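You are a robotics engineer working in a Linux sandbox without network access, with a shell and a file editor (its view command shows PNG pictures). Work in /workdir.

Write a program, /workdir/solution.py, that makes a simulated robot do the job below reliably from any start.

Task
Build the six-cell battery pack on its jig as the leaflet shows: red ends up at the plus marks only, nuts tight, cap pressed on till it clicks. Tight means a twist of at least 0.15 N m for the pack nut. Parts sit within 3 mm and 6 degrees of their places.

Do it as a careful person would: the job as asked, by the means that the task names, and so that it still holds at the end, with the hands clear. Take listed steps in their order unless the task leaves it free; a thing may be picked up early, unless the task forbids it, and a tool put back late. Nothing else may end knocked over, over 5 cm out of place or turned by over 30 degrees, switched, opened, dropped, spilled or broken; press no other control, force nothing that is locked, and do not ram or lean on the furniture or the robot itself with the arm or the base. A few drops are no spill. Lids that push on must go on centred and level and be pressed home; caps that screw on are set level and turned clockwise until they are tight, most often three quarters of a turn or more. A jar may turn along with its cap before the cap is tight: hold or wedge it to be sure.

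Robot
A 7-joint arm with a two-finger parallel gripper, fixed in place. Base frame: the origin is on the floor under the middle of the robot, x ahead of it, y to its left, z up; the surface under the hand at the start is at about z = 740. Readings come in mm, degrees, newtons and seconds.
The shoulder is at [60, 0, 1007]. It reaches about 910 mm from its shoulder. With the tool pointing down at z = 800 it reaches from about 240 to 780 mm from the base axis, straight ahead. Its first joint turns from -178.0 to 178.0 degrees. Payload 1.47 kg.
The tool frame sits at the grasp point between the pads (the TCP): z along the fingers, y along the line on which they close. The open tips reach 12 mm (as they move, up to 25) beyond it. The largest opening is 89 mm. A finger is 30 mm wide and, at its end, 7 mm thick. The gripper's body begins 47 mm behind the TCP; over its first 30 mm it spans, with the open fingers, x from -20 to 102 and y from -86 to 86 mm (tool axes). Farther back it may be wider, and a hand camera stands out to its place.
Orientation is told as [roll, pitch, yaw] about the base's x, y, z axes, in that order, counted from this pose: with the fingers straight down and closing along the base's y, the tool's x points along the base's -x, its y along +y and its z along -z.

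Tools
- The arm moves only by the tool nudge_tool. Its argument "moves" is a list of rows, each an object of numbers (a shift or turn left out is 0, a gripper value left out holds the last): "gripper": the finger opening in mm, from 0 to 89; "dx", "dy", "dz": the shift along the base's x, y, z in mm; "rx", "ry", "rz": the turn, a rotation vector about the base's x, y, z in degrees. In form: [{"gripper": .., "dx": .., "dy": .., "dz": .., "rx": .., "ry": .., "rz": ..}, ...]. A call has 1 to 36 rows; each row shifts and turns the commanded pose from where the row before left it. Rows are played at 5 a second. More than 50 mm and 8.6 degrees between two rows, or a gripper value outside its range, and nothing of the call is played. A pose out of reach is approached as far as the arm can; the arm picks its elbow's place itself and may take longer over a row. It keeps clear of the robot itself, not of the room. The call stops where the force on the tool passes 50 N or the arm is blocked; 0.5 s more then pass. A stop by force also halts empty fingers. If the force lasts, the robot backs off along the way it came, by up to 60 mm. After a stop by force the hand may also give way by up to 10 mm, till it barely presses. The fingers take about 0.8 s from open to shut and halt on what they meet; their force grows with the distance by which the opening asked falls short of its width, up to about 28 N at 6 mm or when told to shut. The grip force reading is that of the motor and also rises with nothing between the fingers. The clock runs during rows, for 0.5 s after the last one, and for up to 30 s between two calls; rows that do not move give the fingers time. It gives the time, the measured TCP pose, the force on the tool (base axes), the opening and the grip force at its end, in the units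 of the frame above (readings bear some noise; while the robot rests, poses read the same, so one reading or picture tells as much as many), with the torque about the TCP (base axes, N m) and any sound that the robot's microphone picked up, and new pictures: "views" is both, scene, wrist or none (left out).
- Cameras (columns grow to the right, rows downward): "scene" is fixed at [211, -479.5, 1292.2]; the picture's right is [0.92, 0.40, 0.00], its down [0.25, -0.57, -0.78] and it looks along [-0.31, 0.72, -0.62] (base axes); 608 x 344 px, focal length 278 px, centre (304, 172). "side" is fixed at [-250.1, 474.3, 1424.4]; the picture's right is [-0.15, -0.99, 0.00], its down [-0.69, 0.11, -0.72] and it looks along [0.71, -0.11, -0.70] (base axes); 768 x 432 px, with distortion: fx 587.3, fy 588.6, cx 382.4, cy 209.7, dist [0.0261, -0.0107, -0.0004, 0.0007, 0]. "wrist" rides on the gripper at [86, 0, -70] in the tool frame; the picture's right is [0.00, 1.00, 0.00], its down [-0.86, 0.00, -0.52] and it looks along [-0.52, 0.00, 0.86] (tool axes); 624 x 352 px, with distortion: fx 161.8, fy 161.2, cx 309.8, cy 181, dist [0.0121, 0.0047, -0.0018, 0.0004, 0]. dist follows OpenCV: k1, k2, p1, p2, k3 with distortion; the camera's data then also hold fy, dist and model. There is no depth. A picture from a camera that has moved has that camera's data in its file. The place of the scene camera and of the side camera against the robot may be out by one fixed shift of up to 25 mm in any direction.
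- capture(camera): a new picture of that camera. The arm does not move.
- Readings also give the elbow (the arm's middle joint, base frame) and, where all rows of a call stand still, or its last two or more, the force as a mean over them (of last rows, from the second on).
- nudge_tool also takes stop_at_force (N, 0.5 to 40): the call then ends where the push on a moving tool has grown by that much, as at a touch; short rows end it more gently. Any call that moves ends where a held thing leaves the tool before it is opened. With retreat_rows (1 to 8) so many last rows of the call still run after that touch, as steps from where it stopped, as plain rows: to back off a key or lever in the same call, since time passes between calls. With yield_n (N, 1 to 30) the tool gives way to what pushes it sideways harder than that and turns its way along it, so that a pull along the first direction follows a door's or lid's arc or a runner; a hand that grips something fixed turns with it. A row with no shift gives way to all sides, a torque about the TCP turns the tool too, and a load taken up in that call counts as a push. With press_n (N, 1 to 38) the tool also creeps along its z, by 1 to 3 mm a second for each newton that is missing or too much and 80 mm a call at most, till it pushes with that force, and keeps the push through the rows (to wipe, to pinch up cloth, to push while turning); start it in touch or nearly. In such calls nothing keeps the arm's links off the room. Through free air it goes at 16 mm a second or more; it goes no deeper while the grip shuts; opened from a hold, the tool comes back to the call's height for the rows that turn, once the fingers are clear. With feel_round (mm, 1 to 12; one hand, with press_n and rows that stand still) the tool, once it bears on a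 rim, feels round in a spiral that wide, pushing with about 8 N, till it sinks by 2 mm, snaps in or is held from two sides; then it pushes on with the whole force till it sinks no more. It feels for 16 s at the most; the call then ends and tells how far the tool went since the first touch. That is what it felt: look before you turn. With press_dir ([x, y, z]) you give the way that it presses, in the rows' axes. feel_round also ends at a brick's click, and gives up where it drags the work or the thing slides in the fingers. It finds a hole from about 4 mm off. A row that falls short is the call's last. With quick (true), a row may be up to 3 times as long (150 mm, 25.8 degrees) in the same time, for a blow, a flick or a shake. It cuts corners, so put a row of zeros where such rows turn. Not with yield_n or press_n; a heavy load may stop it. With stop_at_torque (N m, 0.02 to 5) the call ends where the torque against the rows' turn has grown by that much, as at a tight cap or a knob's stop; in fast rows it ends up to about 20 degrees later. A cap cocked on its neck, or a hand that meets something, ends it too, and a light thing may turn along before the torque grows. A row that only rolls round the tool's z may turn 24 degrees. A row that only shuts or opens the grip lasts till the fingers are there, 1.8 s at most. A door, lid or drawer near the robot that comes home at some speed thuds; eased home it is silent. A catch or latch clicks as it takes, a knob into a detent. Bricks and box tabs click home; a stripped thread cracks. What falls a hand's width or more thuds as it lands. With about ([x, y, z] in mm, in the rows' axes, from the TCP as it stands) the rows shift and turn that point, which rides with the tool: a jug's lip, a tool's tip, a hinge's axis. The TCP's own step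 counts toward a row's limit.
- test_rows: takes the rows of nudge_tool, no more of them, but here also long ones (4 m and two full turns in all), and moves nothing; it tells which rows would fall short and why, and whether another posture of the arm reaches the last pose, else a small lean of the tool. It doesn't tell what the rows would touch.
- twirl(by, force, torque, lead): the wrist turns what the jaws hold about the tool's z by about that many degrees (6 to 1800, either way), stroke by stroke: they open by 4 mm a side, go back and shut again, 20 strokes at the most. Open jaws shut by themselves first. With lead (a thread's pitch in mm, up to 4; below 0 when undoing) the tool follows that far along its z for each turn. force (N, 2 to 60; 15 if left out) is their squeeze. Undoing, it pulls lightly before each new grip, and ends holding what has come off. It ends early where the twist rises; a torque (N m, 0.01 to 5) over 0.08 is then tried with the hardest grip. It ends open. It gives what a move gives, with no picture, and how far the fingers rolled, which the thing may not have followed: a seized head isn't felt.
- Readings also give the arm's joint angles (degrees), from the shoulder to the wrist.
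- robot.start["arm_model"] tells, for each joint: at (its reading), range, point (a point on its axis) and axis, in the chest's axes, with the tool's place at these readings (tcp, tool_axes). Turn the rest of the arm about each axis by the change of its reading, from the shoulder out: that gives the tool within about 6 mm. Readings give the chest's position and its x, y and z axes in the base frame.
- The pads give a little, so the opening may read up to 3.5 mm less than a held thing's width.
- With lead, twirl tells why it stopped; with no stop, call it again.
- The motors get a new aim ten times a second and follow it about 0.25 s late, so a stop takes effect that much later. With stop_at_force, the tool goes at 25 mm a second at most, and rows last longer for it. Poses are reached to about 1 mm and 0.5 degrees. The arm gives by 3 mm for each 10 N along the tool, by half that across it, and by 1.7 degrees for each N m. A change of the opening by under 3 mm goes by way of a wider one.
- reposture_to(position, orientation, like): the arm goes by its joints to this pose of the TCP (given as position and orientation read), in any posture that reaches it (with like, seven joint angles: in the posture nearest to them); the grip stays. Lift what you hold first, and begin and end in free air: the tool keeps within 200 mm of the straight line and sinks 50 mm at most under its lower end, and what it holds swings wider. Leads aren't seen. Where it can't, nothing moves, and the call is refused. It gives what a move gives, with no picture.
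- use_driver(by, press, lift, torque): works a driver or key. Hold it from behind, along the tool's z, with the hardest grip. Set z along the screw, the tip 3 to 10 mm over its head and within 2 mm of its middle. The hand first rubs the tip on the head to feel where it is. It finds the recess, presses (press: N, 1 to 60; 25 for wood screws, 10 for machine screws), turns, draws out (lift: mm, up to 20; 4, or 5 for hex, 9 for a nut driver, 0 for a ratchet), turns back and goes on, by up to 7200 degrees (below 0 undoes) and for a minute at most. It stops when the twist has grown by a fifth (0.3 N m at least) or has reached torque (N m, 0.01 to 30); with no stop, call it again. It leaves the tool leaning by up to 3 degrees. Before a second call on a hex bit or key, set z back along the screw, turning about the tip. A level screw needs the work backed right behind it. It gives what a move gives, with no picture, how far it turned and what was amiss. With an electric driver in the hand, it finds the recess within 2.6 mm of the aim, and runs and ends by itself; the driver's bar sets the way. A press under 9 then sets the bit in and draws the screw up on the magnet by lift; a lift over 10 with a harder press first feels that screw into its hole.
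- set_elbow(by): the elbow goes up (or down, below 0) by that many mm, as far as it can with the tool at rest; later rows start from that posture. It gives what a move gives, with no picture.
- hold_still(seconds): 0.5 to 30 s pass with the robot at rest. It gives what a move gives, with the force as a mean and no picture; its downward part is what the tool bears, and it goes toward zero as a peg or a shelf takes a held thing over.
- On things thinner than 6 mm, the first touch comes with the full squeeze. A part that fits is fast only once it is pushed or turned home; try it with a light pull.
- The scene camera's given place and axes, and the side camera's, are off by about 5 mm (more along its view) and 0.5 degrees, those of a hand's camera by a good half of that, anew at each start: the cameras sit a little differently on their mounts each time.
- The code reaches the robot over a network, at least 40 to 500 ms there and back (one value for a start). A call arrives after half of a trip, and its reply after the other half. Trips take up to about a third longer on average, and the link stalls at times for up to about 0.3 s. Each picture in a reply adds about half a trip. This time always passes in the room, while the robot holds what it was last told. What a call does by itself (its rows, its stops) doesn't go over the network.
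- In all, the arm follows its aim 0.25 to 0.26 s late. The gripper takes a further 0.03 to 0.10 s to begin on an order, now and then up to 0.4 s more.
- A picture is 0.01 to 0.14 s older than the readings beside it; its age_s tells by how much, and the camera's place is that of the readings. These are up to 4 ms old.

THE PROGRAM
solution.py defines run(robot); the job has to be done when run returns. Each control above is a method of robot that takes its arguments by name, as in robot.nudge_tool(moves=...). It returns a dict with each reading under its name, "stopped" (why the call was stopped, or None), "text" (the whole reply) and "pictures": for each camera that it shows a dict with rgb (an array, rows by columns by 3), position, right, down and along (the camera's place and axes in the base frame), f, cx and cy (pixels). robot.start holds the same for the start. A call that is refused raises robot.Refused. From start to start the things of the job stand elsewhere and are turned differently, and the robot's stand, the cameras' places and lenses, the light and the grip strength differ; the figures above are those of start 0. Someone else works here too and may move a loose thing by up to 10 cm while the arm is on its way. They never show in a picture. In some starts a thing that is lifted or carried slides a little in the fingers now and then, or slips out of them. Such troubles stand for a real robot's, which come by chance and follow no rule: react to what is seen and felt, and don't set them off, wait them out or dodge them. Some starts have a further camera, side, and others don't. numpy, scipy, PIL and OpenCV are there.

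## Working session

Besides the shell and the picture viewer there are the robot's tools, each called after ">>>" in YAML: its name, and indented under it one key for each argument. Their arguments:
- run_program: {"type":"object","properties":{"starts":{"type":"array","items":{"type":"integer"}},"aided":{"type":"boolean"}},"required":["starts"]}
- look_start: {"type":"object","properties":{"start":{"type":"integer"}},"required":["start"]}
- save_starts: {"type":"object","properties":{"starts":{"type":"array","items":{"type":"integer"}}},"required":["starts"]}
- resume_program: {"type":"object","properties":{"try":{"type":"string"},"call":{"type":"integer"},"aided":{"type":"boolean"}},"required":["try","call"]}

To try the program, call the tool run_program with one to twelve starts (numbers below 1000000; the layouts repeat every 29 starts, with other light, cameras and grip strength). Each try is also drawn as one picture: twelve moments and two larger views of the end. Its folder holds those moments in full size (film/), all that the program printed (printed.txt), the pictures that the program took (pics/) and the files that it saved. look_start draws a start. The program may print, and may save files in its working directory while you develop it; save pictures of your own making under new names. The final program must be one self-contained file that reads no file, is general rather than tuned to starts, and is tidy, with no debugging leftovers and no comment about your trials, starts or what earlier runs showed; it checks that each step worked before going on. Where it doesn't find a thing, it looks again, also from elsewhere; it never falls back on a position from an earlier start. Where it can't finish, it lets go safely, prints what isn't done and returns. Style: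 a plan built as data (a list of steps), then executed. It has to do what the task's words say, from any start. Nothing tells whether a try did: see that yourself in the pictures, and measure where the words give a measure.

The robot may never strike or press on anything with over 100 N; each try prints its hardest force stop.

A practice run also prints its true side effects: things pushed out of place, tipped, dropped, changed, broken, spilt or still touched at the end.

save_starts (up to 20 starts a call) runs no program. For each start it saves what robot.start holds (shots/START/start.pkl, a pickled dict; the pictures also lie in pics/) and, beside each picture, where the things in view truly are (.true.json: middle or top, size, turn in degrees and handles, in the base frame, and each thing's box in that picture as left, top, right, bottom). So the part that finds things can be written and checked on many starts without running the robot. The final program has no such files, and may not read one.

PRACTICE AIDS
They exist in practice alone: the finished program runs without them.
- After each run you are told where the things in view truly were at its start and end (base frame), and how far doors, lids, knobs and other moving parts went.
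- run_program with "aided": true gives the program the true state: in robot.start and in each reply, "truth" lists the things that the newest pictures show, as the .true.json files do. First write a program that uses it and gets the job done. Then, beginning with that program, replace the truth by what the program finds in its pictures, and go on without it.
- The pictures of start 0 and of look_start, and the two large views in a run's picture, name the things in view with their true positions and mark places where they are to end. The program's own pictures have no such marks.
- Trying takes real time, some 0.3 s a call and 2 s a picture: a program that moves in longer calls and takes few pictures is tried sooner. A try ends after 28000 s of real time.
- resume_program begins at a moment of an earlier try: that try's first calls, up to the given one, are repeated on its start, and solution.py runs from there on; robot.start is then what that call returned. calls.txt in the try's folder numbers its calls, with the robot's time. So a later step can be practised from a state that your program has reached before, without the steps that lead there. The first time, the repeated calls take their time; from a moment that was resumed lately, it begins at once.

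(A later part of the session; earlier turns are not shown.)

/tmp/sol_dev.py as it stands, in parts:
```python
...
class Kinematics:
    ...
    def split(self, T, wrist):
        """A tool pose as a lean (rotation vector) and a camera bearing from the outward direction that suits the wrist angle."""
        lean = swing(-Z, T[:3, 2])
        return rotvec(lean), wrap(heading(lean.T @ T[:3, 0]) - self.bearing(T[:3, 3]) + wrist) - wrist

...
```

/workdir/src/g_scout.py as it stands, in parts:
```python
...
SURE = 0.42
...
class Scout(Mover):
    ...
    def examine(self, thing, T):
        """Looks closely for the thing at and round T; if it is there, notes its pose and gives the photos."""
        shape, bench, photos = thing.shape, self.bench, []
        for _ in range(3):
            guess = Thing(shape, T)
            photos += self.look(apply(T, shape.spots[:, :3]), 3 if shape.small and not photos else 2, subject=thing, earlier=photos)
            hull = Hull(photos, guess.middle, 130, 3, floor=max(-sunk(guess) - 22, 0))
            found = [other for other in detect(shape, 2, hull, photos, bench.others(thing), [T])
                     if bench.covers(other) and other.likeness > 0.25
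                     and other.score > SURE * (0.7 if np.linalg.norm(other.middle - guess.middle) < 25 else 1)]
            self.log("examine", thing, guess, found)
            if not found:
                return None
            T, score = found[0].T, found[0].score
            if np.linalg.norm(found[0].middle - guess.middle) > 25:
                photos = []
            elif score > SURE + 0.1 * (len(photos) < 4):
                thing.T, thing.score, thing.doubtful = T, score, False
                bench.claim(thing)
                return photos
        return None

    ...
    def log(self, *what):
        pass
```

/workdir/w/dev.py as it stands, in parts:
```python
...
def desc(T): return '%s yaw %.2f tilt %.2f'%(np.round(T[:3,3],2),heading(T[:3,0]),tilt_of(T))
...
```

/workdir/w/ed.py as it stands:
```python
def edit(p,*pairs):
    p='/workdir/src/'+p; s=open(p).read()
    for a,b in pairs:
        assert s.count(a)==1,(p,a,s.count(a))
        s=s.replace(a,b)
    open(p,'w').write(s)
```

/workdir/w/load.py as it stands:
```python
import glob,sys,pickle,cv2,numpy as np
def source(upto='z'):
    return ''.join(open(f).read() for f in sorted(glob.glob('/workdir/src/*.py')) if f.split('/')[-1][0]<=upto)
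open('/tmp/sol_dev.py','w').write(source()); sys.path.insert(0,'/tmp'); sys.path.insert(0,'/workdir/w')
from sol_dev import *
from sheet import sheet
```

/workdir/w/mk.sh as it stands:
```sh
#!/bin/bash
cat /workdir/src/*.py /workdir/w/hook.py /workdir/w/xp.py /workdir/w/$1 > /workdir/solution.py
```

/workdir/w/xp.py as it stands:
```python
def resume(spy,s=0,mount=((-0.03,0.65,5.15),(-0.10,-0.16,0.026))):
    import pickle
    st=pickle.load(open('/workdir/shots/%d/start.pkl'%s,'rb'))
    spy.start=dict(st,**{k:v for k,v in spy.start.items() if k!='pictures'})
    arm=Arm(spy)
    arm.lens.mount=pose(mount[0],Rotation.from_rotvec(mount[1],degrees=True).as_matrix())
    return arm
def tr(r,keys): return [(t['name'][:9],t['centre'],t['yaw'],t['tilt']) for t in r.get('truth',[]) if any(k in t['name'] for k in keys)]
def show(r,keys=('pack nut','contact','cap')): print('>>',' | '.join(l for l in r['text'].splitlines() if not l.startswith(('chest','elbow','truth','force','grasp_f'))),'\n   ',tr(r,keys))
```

```bash
cd /workdir/w && cat > t31.py <<'EOF'
import glob,re,numpy as np,collections
D=collections.defaultdict(list)
for f in sorted(glob.glob('/workdir/runs/0[23]*/notes.txt')):
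    for l in open(f):
        m=re.match(r'#(\d+) t\d+ examine (\w+) at \[(.*?)\]: ([\d.]+)/([-\d.]+) \[(.*?)\] (\S+)',l)
        if m:
            g=np.array(eval(m[3])); p=np.array(eval(m[6]))
            D[m[2]].append((m[7]=='FALSE',float(m[4]),float(m[5]),np.linalg.norm(g-p),f.split('/')[3],m[1]))
for k,v in D.items():
    t=[e for e in v if not e[0]]; fl=[e for e in v if e[0]]
    print(k,len(t),'true lowest scores',[(e[1],e[2],e[4],e[5]) for e in sorted(t,key=lambda e:e[1])[:24] if e[1]<0.52])
    print('   true lowest likeness',[(e[1],e[2]) for e in sorted(t,key=lambda e:e[2])[:6]])
    print('   FALSE',[(e[1],e[2],round(e[3]),e[4],e[5]) for e in fl])
EOF
python3 t31.py; grep -n -A8 "^class Thing" ../src/*.py; grep -n -A4 "def merit" ../src/*.py
```

```text
cell 362 true lowest scores [(0.36, 0.57, '030_start38', '38'), (0.42, 0.89, '022_start0', '38'), (0.44, 0.67, '026_start6', '37'), (0.44, 0.73, '031_start9', '153')]
   true lowest likeness [(0.83, 0.52), (0.82, 0.54), (0.36, 0.57), (0.8, 0.57), (0.73, 0.62), (0.76, 0.65)]
   FALSE []
holder 75 true lowest scores [(0.44, 0.51, '023_start5', '101'), (0.44, 0.53, '031_start9', '11'), (0.46, 0.64, '029_start15', '38'), (0.47, 0.62, '033_start102', '39'), (0.49, 0.68, '023_start14', '216'), (0.5, 0.66, '024_start5', '63')]
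   true lowest likeness [(0.53, 0.39), (0.44, 0.51), (0.58, 0.52), (0.55, 0.52), (0.44, 0.53), (0.6, 0.53)]
   FALSE [(0.46, 0.49, 55, '024_start5', '10'), (0.43, 0.48, 1, '024_start5', '15'), (0.49, 0.43, 41, '026_start9', '117'), (0.33, 0.58, 1, '026_start9', '122')]
spacer 51 true lowest scores []
   true lowest likeness [(0.86, 0.74), (0.85, 0.75), (0.86, 0.75), (0.94, 0.76), (0.85, 0.76), (0.86, 0.77)]
   FALSE []
board 51 true lowest scores []
   true lowest likeness [(0.84, 0.61), (0.59, 0.63), (0.6, 0.83), (0.65, 1.0), (0.62, 1.02), (0.68, 1.03)]
   FALSE []
nut 139 true lowest scores [(0.34, 1.12, '024_start5', '387'), (0.4, 1.39, '033_start101', '394'), (0.4, 1.39, '033_start101', '550'), (0.4, 1.33, '033_start101', '557'), (0.41, 1.37, '033_start101', '313'), (0.41, 1.38, '033_start101', '400'), (0.41, 1.34, '033_start101', '408'), (0.41, 1.32, '033_start101', '491'), (0.41, 1.3, '033_start101', '615'), (0.42, 1.5, '033_start101', '42'), (0.42, 1.31, '033_start101', '301'), (0.42, 1.41, '033_start101', '307'), (0.42, 1.35, '033_start101', '484'), (0.42, 1.42, '033_start101', '621'), (0.43, 1.36, '025_start14', '54'), (0.43, 1.38, '033_start101', '49'), (0.43, 1.37, '033_start101', '543'), (0.45, 1.35, '025_start14', '59'), (0.45, 1.38, '033_start101', '476'), (0.47, 1.31, '024_start5', '393'), (0.49, 1.34, '024_start5', '479'), (0.5, 1.28, '024_start5', '443'), (0.5, 1.33, '024_start5', '453'), (0.5, 1.29, '024_start5', '459')]
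   true lowest likeness [(0.34, 1.12), (0.64, 1.23), (0.5, 1.28), (0.53, 1.28), (0.5, 1.29), (0.59, 1.3)]
   FALSE [(0.4, 0.26, 177, '023_start14', '42'), (0.53, 0.7, 145, '023_start14', '67'), (0.3, 0.89, 1, '023_start14', '112'), (0.3, 0.86, 3, '023_start14', '118'), (0.34, 0.59, 118, '023_start14', '144'), (0.46, 0.66, 19, '023_start14', '153'), (0.36, 0.55, 5, '023_start14', '158'), (0.42, 0.3, 162, '023_start14', '177'), (0.51, 0.4, 169, '023_start14', '187'), (0.35, 0.57, 184, '023_start14', '197'), (0.36, 0.31, 169, '023_start14', '204'), (0.3, 0.8, 16, '023_start14', '496'), (0.31, 0.89, 1, '023_start14', '570'), (0.45, 0.86, 129, '023_start14', '576'), (0.33, 0.67, 125, '023_start14', '585'), (0.4, 0.29, 157, '023_start14', '622'), (0.4, 0.43, 173, '023_start14', '631'), (0.45, 0.55, 44, '023_start14', '640'), (0.31, 0.87, 2, '023_start14', '684'), (0.3, 0.83, 1, '023_start14', '690'), (0.48, 0.41, 160, '025_start3', '344'), (0.46, 0.51, 152, '033_start101', '328'), (0.54, 1.01, 126, '033_start101', '347')]
cap 53 true lowest scores []
   true lowest likeness [(0.73, 0.4), (0.77, 0.4), (0.76, 0.42), (0.78, 0.42), (0.71, 0.42), (0.76, 0.44)]
   FALSE []
../src/c_photo.py:146:class Thing:
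../src/c_photo.py-147-    """A part and where it is believed to be."""
../src/c_photo.py-148-
../src/c_photo.py-149-    def __init__(self, shape, T):
../src/c_photo.py-150-        self.shape, self.T = shape, T
../src/c_photo.py-151-        self.score = self.likeness = 0.0
../src/c_photo.py-152-        self.placed = self.doubtful = False
../src/c_photo.py-153-
../src/c_photo.py-154-    @property
../src/c_photo.py:163:    def merit(self):
../src/c_photo.py-164-        return self.score * max(self.likeness, 0) ** 0.5
../src/c_photo.py-165-
../src/c_photo.py-166-
../src/c_photo.py-167-def solids_of(things):
```

```bash
cd /workdir/w && python3 - <<'EOF'
from ed import edit
edit('g_scout.py',("            elif score > SURE + 0.1 * (len(photos) < 4):\n","            elif score > SURE + 0.1 or len(photos) > 3 and (score > SURE or found[0].merit > 0.36):\n"))
EOF
cat > t32.py <<'EOF'
import glob,pickle,collections,re,sys
for f in sorted(glob.glob('/workdir/runs/%s*/log.pkl'%sys.argv[1])):
    L=pickle.load(open(f,'rb')); H=collections.Counter(); S=collections.Counter(); fm=0
    for t,r in L:
        if r.get('heard'): H[t[:22]+':'+str(r['heard'])[:40]]+=1
        if r.get('_call',[''])[0]=='twirl' and r['stopped']: S[r['stopped'][:90]]+=1
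        if 'force' in r: fm=max(fm,sum(v*v for v in r['force'])**.5)
    print(f.split('/')[3],dict(H),dict(S),round(fm))
EOF
python3 t32.py 033; ./mk.sh b1.py
```

```text
033_start101 {'press on the cap:snap': 1} {'the twist at the wrist rose to the torque asked for': 2, 'it turns too hard, or the strokes slip, at about 0.20 N m': 1} 14
033_start102 {'press on the cap:snap': 1} {'the twist at the wrist rose to the torque asked for': 1, 'it turns too hard, or the strokes slip, at about 0.18 N m': 1} 14
033_start103 {'press on the cap:snap': 1} {'the twist at the wrist rose to the torque asked for': 2, 'it turns too hard, or the strokes slip, at about 0.21 N m': 1} 14
033_start104 {'press on the cap:snap': 1} {'it turns too hard, or the strokes slip, at about 0.16 N m': 1} 15
033_start105 {'press on the cap:snap': 1} {'the twist at the wrist rose to the torque asked for': 2, 'it turns too hard, or the strokes slip, at about 0.21 N m': 1} 15
033_start34 {'press on the cap:snap': 1} {'the twist at the wrist rose to the torque asked for': 3} 12
033_start5 {'press on the cap:snap': 1} {'the twist at the wrist rose to the torque asked for': 2, 'it turns too hard, or the strokes slip, at about 0.20 N m': 1} 6
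033_start9 {'press on the cap:snap': 1} {'the twist at the wrist rose to the torque asked for': 3} 15
```

>>> run_program:
  starts: [106,107,108,109,110,111,112,113]
  aided: true

```text
start 106: the program ran to its end; ended at 1194 s after 440 calls; force stops 0; side effects: none; picture: runs/034_start106/film.png
truly, at the start (base frame, mm): cell holder middle [538.0, -56.0, 783.0], turned -78.0 degrees; battery cell middle [372.0, 150.0, 780.0], turned -90.0 degrees; battery cell middle [375.0, 41.0, 775.0], turned -34.0 degrees; battery cell middle [321.0, 160.0, 775.0], turned -28.0 degrees; battery cell middle [423.0, 98.0, 780.0], turned -90.0 degrees; battery cell middle [476.0, 150.0, 780.0], turned -90.0 degrees; battery cell middle [475.0, 98.0, 780.0], turned -90.0 degrees; cell spacer middle [301.0, -78.0, 760.0], turned -91.0 degrees; contact board middle [201.0, -39.0, 751.0], turned 89.0 degrees; pack nut middle [379.0, -148.0, 748.0], turned 124.0 degrees; pack nut middle [466.0, -121.0, 751.0], turned -75.0 degrees; connector cap middle [226.0, -270.0, 748.0], turned 81.0 degrees; cell stand middle [423.0, 124.0, 750.0], turned -90.0 degrees; pack parts board middle [270.0, -78.0, 747.0], turned -91.0 degrees; battery pack leaflet middle [696.0, 50.0, 873.0], turned -93.0 degrees; nut board middle [400.0, -242.0, 747.0], turned -90.0 degrees
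truly, at the end (base frame, mm): cell holder middle [425.0, -60.0, 791.0], turned -90.0 degrees; battery cell middle [425.0, -120.0, 787.0], turned 157.0 degrees; battery cell middle [425.0, 0.0, 787.0], turned -127.0 degrees; battery cell middle [425.0, -96.0, 787.0], turned -109.0 degrees; battery cell middle [425.0, -24.0, 787.0], turned 137.0 degrees; battery cell middle [425.0, -48.0, 787.0], turned -91.0 degrees; battery cell middle [425.0, -72.0, 787.0], turned 175.0 degrees; cell spacer middle [425.0, -60.0, 815.0], turned -90.0 degrees; contact board middle [426.0, -60.0, 830.0], turned -90.0 degrees; pack nut middle [425.0, 22.0, 831.0], turned -88.0 degrees; pack nut middle [425.0, -142.0, 831.0], turned 77.0 degrees; connector cap middle [426.0, -60.0, 835.0], turned 91.0 degrees; pack parts board middle [270.0, -78.0, 747.0], turned -91.0 degrees; nut board middle [400.0, -242.0, 747.0], turned -90.0 degrees; cell stand middle [423.0, 124.0, 750.0], turned -90.0 degrees; battery pack leaflet middle [696.0, 50.0, 873.0], turned -93.0 degrees
The pack is built.

start 107: the program ran to its end; ended at 1256 s after 451 calls; force stops 0; side effects: none; picture: runs/034_start107/film.png
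truly, at the start (base frame, mm): cell holder middle [581.0, 468.0, 783.0], turned -59.0 degrees; battery cell middle [301.0, 520.0, 780.0], turned -62.0 degrees; battery cell middle [326.0, 474.0, 780.0], turned -62.0 degrees; battery cell middle [357.0, 585.0, 775.0], turned -89.0 degrees; battery cell middle [372.0, 499.0, 780.0], turned -62.0 degrees; battery cell middle [500.0, 611.0, 775.0], turned -116.0 degrees; battery cell middle [417.0, 524.0, 780.0], turned -62.0 degrees; cell spacer middle [462.0, 278.0, 760.0], turned -51.0 degrees; contact board middle [322.0, 367.0, 757.0], turned 124.0 degrees; pack nut middle [736.0, 235.0, 746.0], turned -34.0 degrees; pack nut middle [512.0, 396.0, 754.0], turned -97.0 degrees; connector cap middle [508.0, 121.0, 748.0], turned 168.0 degrees; pack parts board middle [437.0, 259.0, 747.0], turned -51.0 degrees; nut board middle [631.0, 218.0, 747.0], turned -45.0 degrees
truly, at the end (base frame, mm): cell holder middle [520.0, 364.0, 791.0], turned -45.0 degrees; battery cell middle [562.0, 322.0, 787.0], turned -127.0 degrees; battery cell middle [478.0, 407.0, 787.0], turned -145.0 degrees; battery cell middle [545.0, 339.0, 787.0], turned -29.0 degrees; battery cell middle [528.0, 356.0, 787.0], turned -168.0 degrees; battery cell middle [511.0, 373.0, 787.0], turned 171.0 degrees; battery cell middle [494.0, 390.0, 787.0], turned -86.0 degrees; cell spacer middle [520.0, 364.0, 815.0], turned -45.0 degrees; contact board middle [520.0, 365.0, 830.0], turned -45.0 degrees; pack nut middle [462.0, 423.0, 831.0], turned 21.0 degrees; pack nut middle [578.0, 306.0, 831.0], turned 90.0 degrees; connector cap middle [520.0, 365.0, 835.0], turned 135.0 degrees; pack parts board middle [437.0, 259.0, 747.0], turned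 -51.0 degrees; nut board middle [631.0, 218.0, 747.0], turned -45.0 degrees; battery pack leaflet middle [777.0, 507.0, 873.0], turned -43.0 degrees; cell stand middle [359.0, 521.0, 750.0], turned -62.0 degrees
Trying to put the holder in the jig: the holder slipped out.
Freeing the hand: the hand can't draw back: stopped in row 1: the held thing left the tool; the commanded pose is now the measured one.
The pack is built.

start 108: the program ran to its end; ended at 1153 s after 398 calls; force stops 0; side effects: none; picture: runs/034_start108/film.png
truly, at the start (base frame, mm): cell holder middle [510.0, 509.0, 783.0], turned -49.0 degrees; battery cell middle [321.0, 461.0, 780.0], turned -44.0 degrees; battery cell middle [337.0, 346.0, 775.0], turned 133.0 degrees; battery cell middle [274.0, 513.0, 775.0], turned -147.0 degrees; battery cell middle [395.0, 462.0, 780.0], turned -44.0 degrees; battery cell middle [323.0, 568.0, 775.0], turned 153.0 degrees; battery cell middle [431.0, 500.0, 780.0], turned -44.0 degrees; cell spacer middle [454.0, 273.0, 760.0], turned -48.0 degrees; contact board middle [420.0, 178.0, 755.0], turned 135.0 degrees; pack nut middle [575.0, 238.0, 746.0], turned 57.0 degrees; pack nut middle [685.0, 340.0, 746.0], turned -9.0 degrees; connector cap middle [565.0, 100.0, 748.0], turned 98.0 degrees; red motor arm middle [670.0, 9.0, 770.0], turned -45.0 degrees; yellow motor arm middle [716.0, 55.0, 770.0], turned -45.0 degrees; pack parts board middle [432.0, 252.0, 747.0], turned -48.0 degrees; nut board middle [631.0, 218.0, 747.0], turned -45.0 degrees
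truly, at the end (base frame, mm): cell holder middle [520.0, 364.0, 791.0], turned -45.0 degrees; battery cell middle [563.0, 321.0, 787.0], turned -112.0 degrees; battery cell middle [478.0, 406.0, 787.0], turned 42.0 degrees; battery cell middle [546.0, 338.0, 787.0], turned 123.0 degrees; battery cell middle [495.0, 389.0, 787.0], turned -164.0 degrees; battery cell middle [512.0, 372.0, 787.0], turned 106.0 degrees; battery cell middle [529.0, 355.0, 787.0], turned -148.0 degrees; cell spacer middle [520.0, 364.0, 815.0], turned -45.0 degrees; contact board middle [520.0, 364.0, 830.0], turned -45.0 degrees; pack nut middle [462.0, 422.0, 831.0], turned 164.0 degrees; pack nut middle [578.0, 306.0, 831.0], turned -45.0 degrees; connector cap middle [520.0, 364.0, 835.0], turned -45.0 degrees; pack parts board middle [432.0, 252.0, 747.0], turned -48.0 degrees; cell stand middle [376.0, 480.0, 750.0], turned -44.0 degrees; nut board middle [631.0, 218.0, 747.0], turned -45.0 degrees; battery pack leaflet middle [712.0, 578.0, 873.0], turned -62.0 degrees
Trying to put on the second nut: the nut is no longer where it was.
The pack is built.

start 109: the program ran to its end; ended at 1444 s after 568 calls; force stops 0; side effects: none; picture: runs/034_start109/film.png
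truly, at the start (base frame, mm): cell holder middle [455.0, 600.0, 783.0], turned -63.0 degrees; battery cell middle [206.0, 569.0, 780.0], turned -45.0 degrees; battery cell middle [179.0, 434.0, 775.0], turned -72.0 degrees; battery cell middle [175.0, 505.0, 775.0], turned 171.0 degrees; battery cell middle [280.0, 569.0, 780.0], turned -45.0 degrees; battery cell middle [380.0, 700.0, 775.0], turned -108.0 degrees; battery cell middle [317.0, 605.0, 780.0], turned -45.0 degrees; cell spacer middle [327.0, 383.0, 760.0], turned -39.0 degrees; contact board middle [386.0, 421.0, 748.0], turned -43.0 degrees; pack nut middle [617.0, 346.0, 749.0], turned -12.0 degrees; pack nut middle [609.0, 410.0, 752.0], turned -106.0 degrees; connector cap middle [433.0, 252.0, 748.0], turned 19.0 degrees; red motor arm middle [564.0, 115.0, 770.0], turned -45.0 degrees; yellow motor arm middle [610.0, 161.0, 770.0], turned -45.0 degrees; pack parts board middle [308.0, 359.0, 747.0], turned -39.0 degrees; yellow motor arm middle [656.0, 23.0, 770.0], turned -45.0 degrees
truly, at the end (base frame, mm): cell holder middle [414.0, 470.0, 791.0], turned -45.0 degrees; battery cell middle [456.0, 428.0, 787.0], turned 11.0 degrees; battery cell middle [405.0, 479.0, 787.0], turned -35.0 degrees; battery cell middle [439.0, 445.0, 787.0], turned -164.0 degrees; battery cell middle [388.0, 496.0, 787.0], turned 28.0 degrees; battery cell middle [371.0, 513.0, 787.0], turned -34.0 degrees; battery cell middle [422.0, 462.0, 787.0], turned 60.0 degrees; cell spacer middle [413.0, 471.0, 815.0], turned -45.0 degrees; contact board middle [414.0, 471.0, 830.0], turned -45.0 degrees; pack nut middle [471.0, 412.0, 831.0], turned -79.0 degrees; pack nut middle [356.0, 528.0, 831.0], turned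 -92.0 degrees; connector cap middle [414.0, 471.0, 835.0], turned 135.0 degrees; pack parts board middle [308.0, 359.0, 747.0], turned -39.0 degrees; cell stand middle [261.0, 586.0, 750.0], turned -45.0 degrees; battery pack leaflet middle [631.0, 653.0, 873.0], turned -45.0 degrees; nut board middle [576.0, 338.0, 747.0], turned -19.0 degrees
Trying to put on the spacer: the spacer doesn't go in.
Freeing the hand: there is no place for the spacer.
Freeing the hand: there is no place for the spacer.
The pack is built.

start 110: the program ran to its end; ended at 1114 s after 399 calls; force stops 0; side effects: none; picture: runs/034_start110/film.png
truly, at the start (base frame, mm): cell holder middle [474.0, 461.0, 783.0], turned 138.0 degrees; battery cell middle [202.0, 496.0, 780.0], turned -50.0 degrees; battery cell middle [142.0, 383.0, 775.0], turned -47.0 degrees; battery cell middle [376.0, 574.0, 775.0], turned -13.0 degrees; battery cell middle [275.0, 490.0, 780.0], turned -50.0 degrees; battery cell middle [165.0, 577.0, 775.0], turned -4.0 degrees; battery cell middle [315.0, 523.0, 780.0], turned -50.0 degrees; cell spacer middle [338.0, 325.0, 760.0], turned -41.0 degrees; contact board middle [263.0, 298.0, 761.0], turned 130.0 degrees; pack nut middle [491.0, 307.0, 750.0], turned 22.0 degrees; pack nut middle [661.0, 375.0, 746.0], turned -59.0 degrees; connector cap middle [567.0, 211.0, 748.0], turned 1.0 degrees; pack parts board middle [318.0, 301.0, 747.0], turned -41.0 degrees; nut board middle [525.0, 253.0, 747.0], turned -45.0 degrees; cell stand middle [259.0, 510.0, 750.0], turned -50.0 degrees; yellow propeller middle [663.0, 143.0, 750.0], turned -47.0 degrees
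truly, at the end (base frame, mm): cell holder middle [414.0, 399.0, 791.0], turned -45.0 degrees; battery cell middle [456.0, 357.0, 787.0], turned -164.0 degrees; battery cell middle [405.0, 408.0, 787.0], turned -19.0 degrees; battery cell middle [372.0, 442.0, 787.0], turned 60.0 degrees; battery cell middle [422.0, 391.0, 787.0], turned 24.0 degrees; battery cell middle [439.0, 374.0, 787.0], turned -96.0 degrees; battery cell middle [389.0, 425.0, 787.0], turned 43.0 degrees; cell spacer middle [414.0, 399.0, 815.0], turned 135.0 degrees; contact board middle [414.0, 400.0, 830.0], turned -45.0 degrees; pack nut middle [472.0, 341.0, 831.0], turned -1.0 degrees; pack nut middle [356.0, 457.0, 831.0], turned -37.0 degrees; connector cap middle [414.0, 400.0, 835.0], turned 135.0 degrees; pack parts board middle [318.0, 301.0, 747.0], turned -41.0 degrees; cell stand middle [259.0, 510.0, 750.0], turned -50.0 degrees; nut board middle [525.0, 253.0, 747.0], turned -45.0 degrees; battery pack leaflet middle [569.0, 686.0, 873.0], turned -44.0 degrees
The pack is built.

start 111: the program ran to its end; ended at 2211 s after 902 calls; force stops 0; side effects: none; picture: runs/034_start111/film.png
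truly, at the start (base frame, mm): cell holder middle [582.0, 312.0, 783.0], turned 113.0 degrees; battery cell middle [369.0, 419.0, 780.0], turned -52.0 degrees; battery cell middle [280.0, 345.0, 775.0], turned 38.0 degrees; battery cell middle [306.0, 393.0, 775.0], turned 5.0 degrees; battery cell middle [442.0, 410.0, 780.0], turned -52.0 degrees; battery cell middle [239.0, 421.0, 775.0], turned 139.0 degrees; battery cell middle [483.0, 442.0, 780.0], turned -52.0 degrees; cell spacer middle [409.0, 148.0, 760.0], turned -44.0 degrees; contact board middle [549.0, -20.0, 748.0], turned -143.0 degrees; pack nut middle [622.0, 87.0, 752.0], turned -56.0 degrees; pack nut middle [704.0, 193.0, 746.0], turned 107.0 degrees; connector cap middle [574.0, 54.0, 754.0], turned -56.0 degrees; red motor arm middle [635.0, -97.0, 770.0], turned -45.0 degrees; nut board middle [622.0, 87.0, 747.0], turned -56.0 degrees; yellow motor arm middle [681.0, -51.0, 770.0], turned -45.0 degrees; pack parts board middle [387.0, 126.0, 747.0], turned -44.0 degrees
truly, at the end (base frame, mm): cell holder middle [484.0, 258.0, 791.0], turned -45.0 degrees; battery cell middle [527.0, 215.0, 787.0], turned -154.0 degrees; battery cell middle [442.0, 301.0, 787.0], turned -68.0 degrees; battery cell middle [476.0, 266.0, 787.0], turned -67.0 degrees; battery cell middle [459.0, 284.0, 787.0], turned -180.0 degrees; battery cell middle [510.0, 232.0, 787.0], turned 62.0 degrees; battery cell middle [493.0, 249.0, 787.0], turned 171.0 degrees; cell spacer middle [484.0, 258.0, 815.0], turned -45.0 degrees; contact board middle [484.0, 258.0, 830.0], turned -45.0 degrees; pack nut middle [622.0, 87.0, 752.0], turned -56.0 degrees; pack nut middle [427.0, 316.0, 832.0], turned -108.0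 degrees; connector cap middle [574.0, 55.0, 754.0], turned -56.0 degrees; battery pack leaflet middle [706.0, 422.0, 873.0], turned -45.0 degrees; nut board middle [622.0, 87.0, 747.0], turned -56.0 degrees; red propeller middle [780.0, 47.0, 750.0], turned -39.0 degrees; yellow propeller middle [734.0, 1.0, 750.0], turned -47.0 degrees
Trying to put on the first nut: the nut wasn't found.
Trying to put on the second nut: the nut wasn't found.
Trying to put on the second nut: the nut wasn't found.
Trying to put on the second nut: the nut wasn't found.
Trying to put on the second nut: the nut wasn't found.
Trying to put on the second nut: the nut wasn't found.
Trying to put on the second nut: the nut wasn't found.
Trying to put on the second nut: the nut wasn't found.
Not done: put on the second nut; tighten the second nut; tighten the first nut; make sure that the second nut is still tight; press on the cap.

start 112: the program ran to its end; ended at 1422 s after 531 calls; force stops 0; side effects: none; picture: runs/034_start112/film.png
truly, at the start (base frame, mm): cell holder middle [520.0, 469.0, 783.0], turned 149.0 degrees; battery cell middle [268.0, 411.0, 780.0], turned -48.0 degrees; battery cell middle [181.0, 368.0, 775.0], turned 173.0 degrees; battery cell middle [270.0, 516.0, 775.0], turned 18.0 degrees; battery cell middle [342.0, 407.0, 780.0], turned -48.0 degrees; battery cell middle [425.0, 562.0, 775.0], turned -123.0 degrees; battery cell middle [380.0, 442.0, 780.0], turned -48.0 degrees; cell spacer middle [399.0, 245.0, 760.0], turned -49.0 degrees; contact board middle [352.0, 204.0, 763.0], turned -49.0 degrees; pack nut middle [558.0, 189.0, 746.0], turned 149.0 degrees; pack nut middle [517.0, 291.0, 754.0], turned 60.0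 degrees; connector cap middle [618.0, 115.0, 754.0], turned 128.0 degrees; cell stand middle [324.0, 426.0, 750.0], turned -48.0 degrees; black plug middle [195.0, 562.0, 747.0], turned -45.0 degrees; pack parts board middle [375.0, 225.0, 747.0], turned -49.0 degrees; yellow plug middle [173.0, 611.0, 747.0], turned -45.0 degrees
truly, at the end (base frame, mm): cell holder middle [485.0, 329.0, 791.0], turned -45.0 degrees; battery cell middle [527.0, 286.0, 787.0], turned -99.0 degrees; battery cell middle [476.0, 337.0, 787.0], turned 87.0 degrees; battery cell middle [442.0, 371.0, 787.0], turned -57.0 degrees; battery cell middle [493.0, 320.0, 787.0], turned -139.0 degrees; battery cell middle [510.0, 303.0, 787.0], turned -107.0 degrees; battery cell middle [459.0, 354.0, 787.0], turned -110.0 degrees; cell spacer middle [485.0, 328.0, 815.0], turned 135.0 degrees; contact board middle [485.0, 329.0, 830.0], turned -45.0 degrees; pack nut middle [427.0, 387.0, 831.0], turned -126.0 degrees; pack nut middle [543.0, 270.0, 831.0], turned -12.0 degrees; connector cap middle [485.0, 329.0, 835.0], turned 135.0 degrees; pack parts board middle [375.0, 225.0, 747.0], turned -49.0 degrees; cell stand middle [325.0, 425.0, 750.0], turned -49.0 degrees; nut board middle [623.0, 150.0, 747.0], turned -50.0 degrees; battery pack leaflet middle [664.0, 584.0, 873.0], turned -36.0 degrees
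Trying to put the holder in the jig: a move ended early: stopped in row 21: the held thing left the tool; the commanded pose is now the measured one.
Trying to put in cell 1 with its red end up: a move ended early: stopped in row 15: the held thing left the tool; the commanded pose is now the measured one.
Trying to put in cell 1 with its red end down: a move ended early: the pose is out of reach.
Freeing the hand: the hand can't draw back: the pose is out of reach.
Freeing the hand: the hand can't draw back: the pose is out of reach.
The pack is built.

start 113: the program ran to its end; ended at 1218 s after 412 calls; force stops 0; side effects: none; picture: runs/034_start113/film.png
truly, at the start (base frame, mm): 
truly, at the end (base frame, mm): cell holder middle [520.0, 364.0, 791.0], turned -45.0 degrees; battery cell middle [563.0, 322.0, 787.0], turned -103.0 degrees; battery cell middle [512.0, 373.0, 787.0], turned -54.0 degrees; battery cell middle [478.0, 407.0, 787.0], turned 130.0 degrees; battery cell middle [529.0, 356.0, 787.0], turned 160.0 degrees; battery cell middle [546.0, 339.0, 787.0], turned -133.0 degrees; battery cell middle [495.0, 390.0, 787.0], turned -96.0 degrees; cell spacer middle [520.0, 364.0, 815.0], turned -45.0 degrees; contact board middle [520.0, 364.0, 830.0], turned -45.0 degrees; pack nut middle [578.0, 306.0, 831.0], turned -66.0 degrees; pack nut middle [462.0, 422.0, 831.0], turned -56.0 degrees; connector cap middle [520.0, 364.0, 835.0], turned 135.0 degrees; pack parts board middle [428.0, 237.0, 747.0], turned -41.0 degrees; cell stand middle [370.0, 462.0, 750.0], turned -47.0 degrees; nut board middle [631.0, 218.0, 747.0], turned -45.0 degrees; battery pack leaflet middle [717.0, 609.0, 873.0], turned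 -50.0 degrees
The pack is built.
```

```bash
cd /workdir/w; head -14 ../runs/034_start111/notes.txt | cut -c1-200; awk '/=== put on the first nut/,0' ../runs/034_start111/notes.txt | head -50 | cut -c1-200; cat > t33.py <<'EOF'
from dev import *
import sys
run='/workdir/runs/'+sys.argv[1]
S=pickle.load(open(run+'/states.pkl','rb'))
for k in map(int,sys.argv[2:]):
    k=max(j for j in S if j<=k); st=pickle.loads(S[k]); print(k,st['step'])
    for n,T,sc,pl,d in st['things']:
        if not pl: print('  ',n,desc(T),round(sc,2),d)
    print('   missing',[(n,None if T is None else desc(T)) for n,T in st['missing']])
EOF
python3 t33.py 034_start111 40
```

```text
#0 t0 === find the jig and the parts
#29 t42 === put the holder in the jig
#33 t81 examine holder at [581.0, 311.0, 784.0]: 0.84/0.67 [581.0, 312.0, 784.0] d[-0.7 -0.3  1. ] dyaw -0 tilt 0/0
#33 t81 marks [0.47, -0.04, 0.48, -0.0, nan, nan] [nan, nan, nan, nan, nan, nan]
#33 t81 move cost 7.2 grasp 1.9 open 48 tilt 12>12 blockers [] goal [483.0, 258.0, 748.0]
#35 t85 standoff 0.84/182
#38 t90 gripped w 30.0 F [0.9, 0.3, -1.0]
#43 t101 hold 0.96>0.97 d [-0.5, 1.0, 0.2] r [0.0, 0.2, -0.1] w 30.0 truth d[-1.2 -0.4  0.7] dyaw 0 tilt 0/0
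#43 t101 track [0.0, 0.0, 0.0] 1.0
#47 t107 lower err [0.8, -0.3, 10.1] F [-0.1, 2.0, -0.1]
#49 t111 lower err [0.6, 0.1, 0.6] F [0.3, -0.3, -0.3]
#52 t115 sits 0.74 off 0.7 lean 0.2 d[-1.  -0.4  0.6] dyaw -0 tilt 0/0
#59 t131 pack [ 0.13  0.47 -0.  ] yaw -0.03 tilt 0.00 [0.56, 0.06, 0.55, 0.07, 0.56, 0.06]
#59 t131 === put in cell 1 with its red end up
#236 t453 === put on the first nut
#242 t466 examine nut at [621.0, 86.0, 753.0]: 0.36/0.97 [618.0, 98.0, 753.0] d[-4.2 11.1  1.2] dyaw 0 tilt 90/0
#250 t491 examine nut at [618.0, 98.0, 753.0]: 
#266 t539 examine nut at [623.0, 87.0, 752.0]: 
#274 t559 examine nut at [589.0, 362.0, 789.0]: 
#311 t630 examine nut at [621.0, 87.0, 752.0]: 
#322 t668 examine nut at [201.0, 497.0, 752.0]: 
#332 t695 examine nut at [789.0, 219.0, 745.0]: 
#341 t724 examine nut at [610.0, 394.0, 752.0]: 0.31/0.47 [609.0, 395.0, 752.0] FALSE
#346 t739 examine nut at [609.0, 395.0, 752.0]: 0.36/0.25 [604.0, 402.0, 751.0] FALSE
#351 t760 examine nut at [604.0, 402.0, 751.0]: 
#351 t760 !! Trying to put on the first nut: the nut wasn't found.
#358 t780 examine nut at [704.0, 193.0, 746.0]: 0.74/2.63 [704.0, 193.0, 746.0] d[-0.5 -0.   0.3] dyaw 0 tilt 0/0 ; 0.55/1.60 [621.0, 87.0, 753.0] d[-1.2 -0.4  0.9] dyaw 0 tilt 0/0
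#358 t780 move cost 1.9 grasp 0.5 open 42 tilt 0>0 blockers [] goal [425.0, 315.0, 829.0]
#360 t787 standoff 0.82/63
#363 t792 gripped w 23.3 F [0.4, -0.2, 0.5]
#367 t799 hold 0.81>0.34 d [-0.0, -0.0, -0.6] r [-0.0, 0.0, -0.0] w 23.3 truth d[-0.5 -0.6 -0. ] dyaw 0 tilt 0/2
#367 t799 track [-0.31, -0.31, 0.0] 30.04
#371 t804 lower err [0.3, 0.3, 0.2] F [-0.2, 0.0, 1.2]
#372 t804 track [0.58, -0.42, 0.0] 23.6
#372 t804 on post [-0.33, 0.32, 0.18]
#375 t808 sits 0.67 off 0.6 lean 0.1 d[-0.7 -0.6 -0.1] dyaw 0 tilt 0/0
#375 t808 === run the first nut down
#380 t874 twirl 1060.0 None z 856.3 [[622.0, 87.0, 752.0], [426.0, 316.0, 834.0]]
#383 t923 twirl 650.0 None z 855.6 [[622.0, 87.0, 752.0], [427.0, 316.0, 832.0]]
#384 t926 === put on the second nut
#420 t994 examine nut at [621.0, 87.0, 753.0]: 
#431 t1030 examine nut at [203.0, 493.0, 754.0]: 
#441 t1059 examine nut at [788.0, 220.0, 748.0]: 0.33/0.38 [793.0, 218.0, 749.0] FALSE
#447 t1076 examine nut at [793.0, 218.0, 749.0]: 0.47/0.45 [688.0, 320.0, 750.0] FALSE ; 0.31/0.46 [793.0, 218.0, 749.0] FALSE
#457 t1101 examine nut at [688.0, 320.0, 750.0]: 0.46/0.29 [574.0, 430.0, 751.0] FALSE ; 0.30/0.30 [688.0, 320.0, 750.0] FALSE
#466 t1126 examine nut at [609.0, 393.0, 753.0]: 
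#466 t1126 !! Trying to put on the second nut: the nut wasn't found.
#503 t1196 examine nut at [621.0, 87.0, 753.0]: 
#513 t1231 examine nut at [203.0, 495.0, 749.0]: 
#523 t1257 examine nut at [787.0, 219.0, 743.0]: 
#532 t1286 examine nut at [608.0, 395.0, 754.0]: 0.33/0.40 [608.0, 395.0, 753.0] FALSE
#538 t1307 examine nut at [608.0, 395.0, 753.0]: 0.30/0.45 [607.0, 394.0, 754.0] FALSE
#544 t1329 examine nut at [607.0, 394.0, 754.0]: 0.30/0.46 [606.0, 395.0, 753.0] FALSE
#544 t1329 !! Trying to put on the second nut: the nut wasn't found.
#581 t1404 examine nut at [621.0, 87.0, 753.0]: 
#591 t1435 examine nut at [202.0, 497.0, 748.0]: 
#601 t1465 examine nut at [786.0, 219.0, 744.0]: 
#601 t1465 !! Trying to put on the second nut: the nut wasn't found.
#639 t1541 examine nut at [621.0, 87.0, 752.0]: 
#650 t1574 examine nut at [202.0, 498.0, 747.0]: 
#660 t1600 examine nut at [787.0, 219.0, 744.0]: 0.37/0.49 [795.0, 221.0, 758.0] FALSE
#665 t1617 examine nut at [795.0, 221.0, 758.0]: 0.39/0.39 [796.0, 221.0, 758.0] FALSE
#671 t1636 examine nut at [796.0, 221.0, 758.0]: 
#681 t1664 examine nut at [604.0, 392.0, 755.0]: 0.48/0.35 [713.0, 380.0, 754.0] FALSE
29 put the holder in the jig
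   jig [483.29 257.6  740.  ] yaw -44.98 tilt 0.00 0.85 False
   holder [580.77 311.38 740.15] yaw 112.98 tilt 0.01 0.78 False
   spacer [407.34 147.74 755.65] yaw 136.12 tilt 0.57 0.91 False
   board [548.13 -20.43 740.94] yaw -143.31 tilt 0.31 0.84 False
   cell [279.41 344.98 776.13] yaw 0.54 tilt 0.12 0.85 False
   cell [305.   392.88 775.71] yaw 6.53 tilt 0.09 0.83 False
   cell [237.81 420.24 776.22] yaw -8.40 tilt 0.03 0.83 False
   cell [367.55 418.77 780.34] yaw -3.09 tilt 179.88 0.66 False
   cell [481.46 441.75 779.94] yaw -1.51 tilt 179.71 0.61 False
   cell [440.63 409.83 780.24] yaw 7.38 tilt 179.97 0.65 False
   cell stand [424.45 430.46 740.01] yaw 128.05 tilt 0.00 0.82 False
   parts tray [385.67 125.4  739.99] yaw 136.16 tilt 0.00 0.78 False
   nut tray [621.07  86.49 740.  ] yaw 124.37 tilt 0.00 0.75 False
   cap [573.49  53.46 746.36] yaw 123.86 tilt 0.00 0.72 False
   nut [704.47 192.83 739.3 ] yaw -71.16 tilt 4.84 0.78 False
   nut [621.11  86.33 746.07] yaw -94.34 tilt 0.00 0.79 False
   missing []
```

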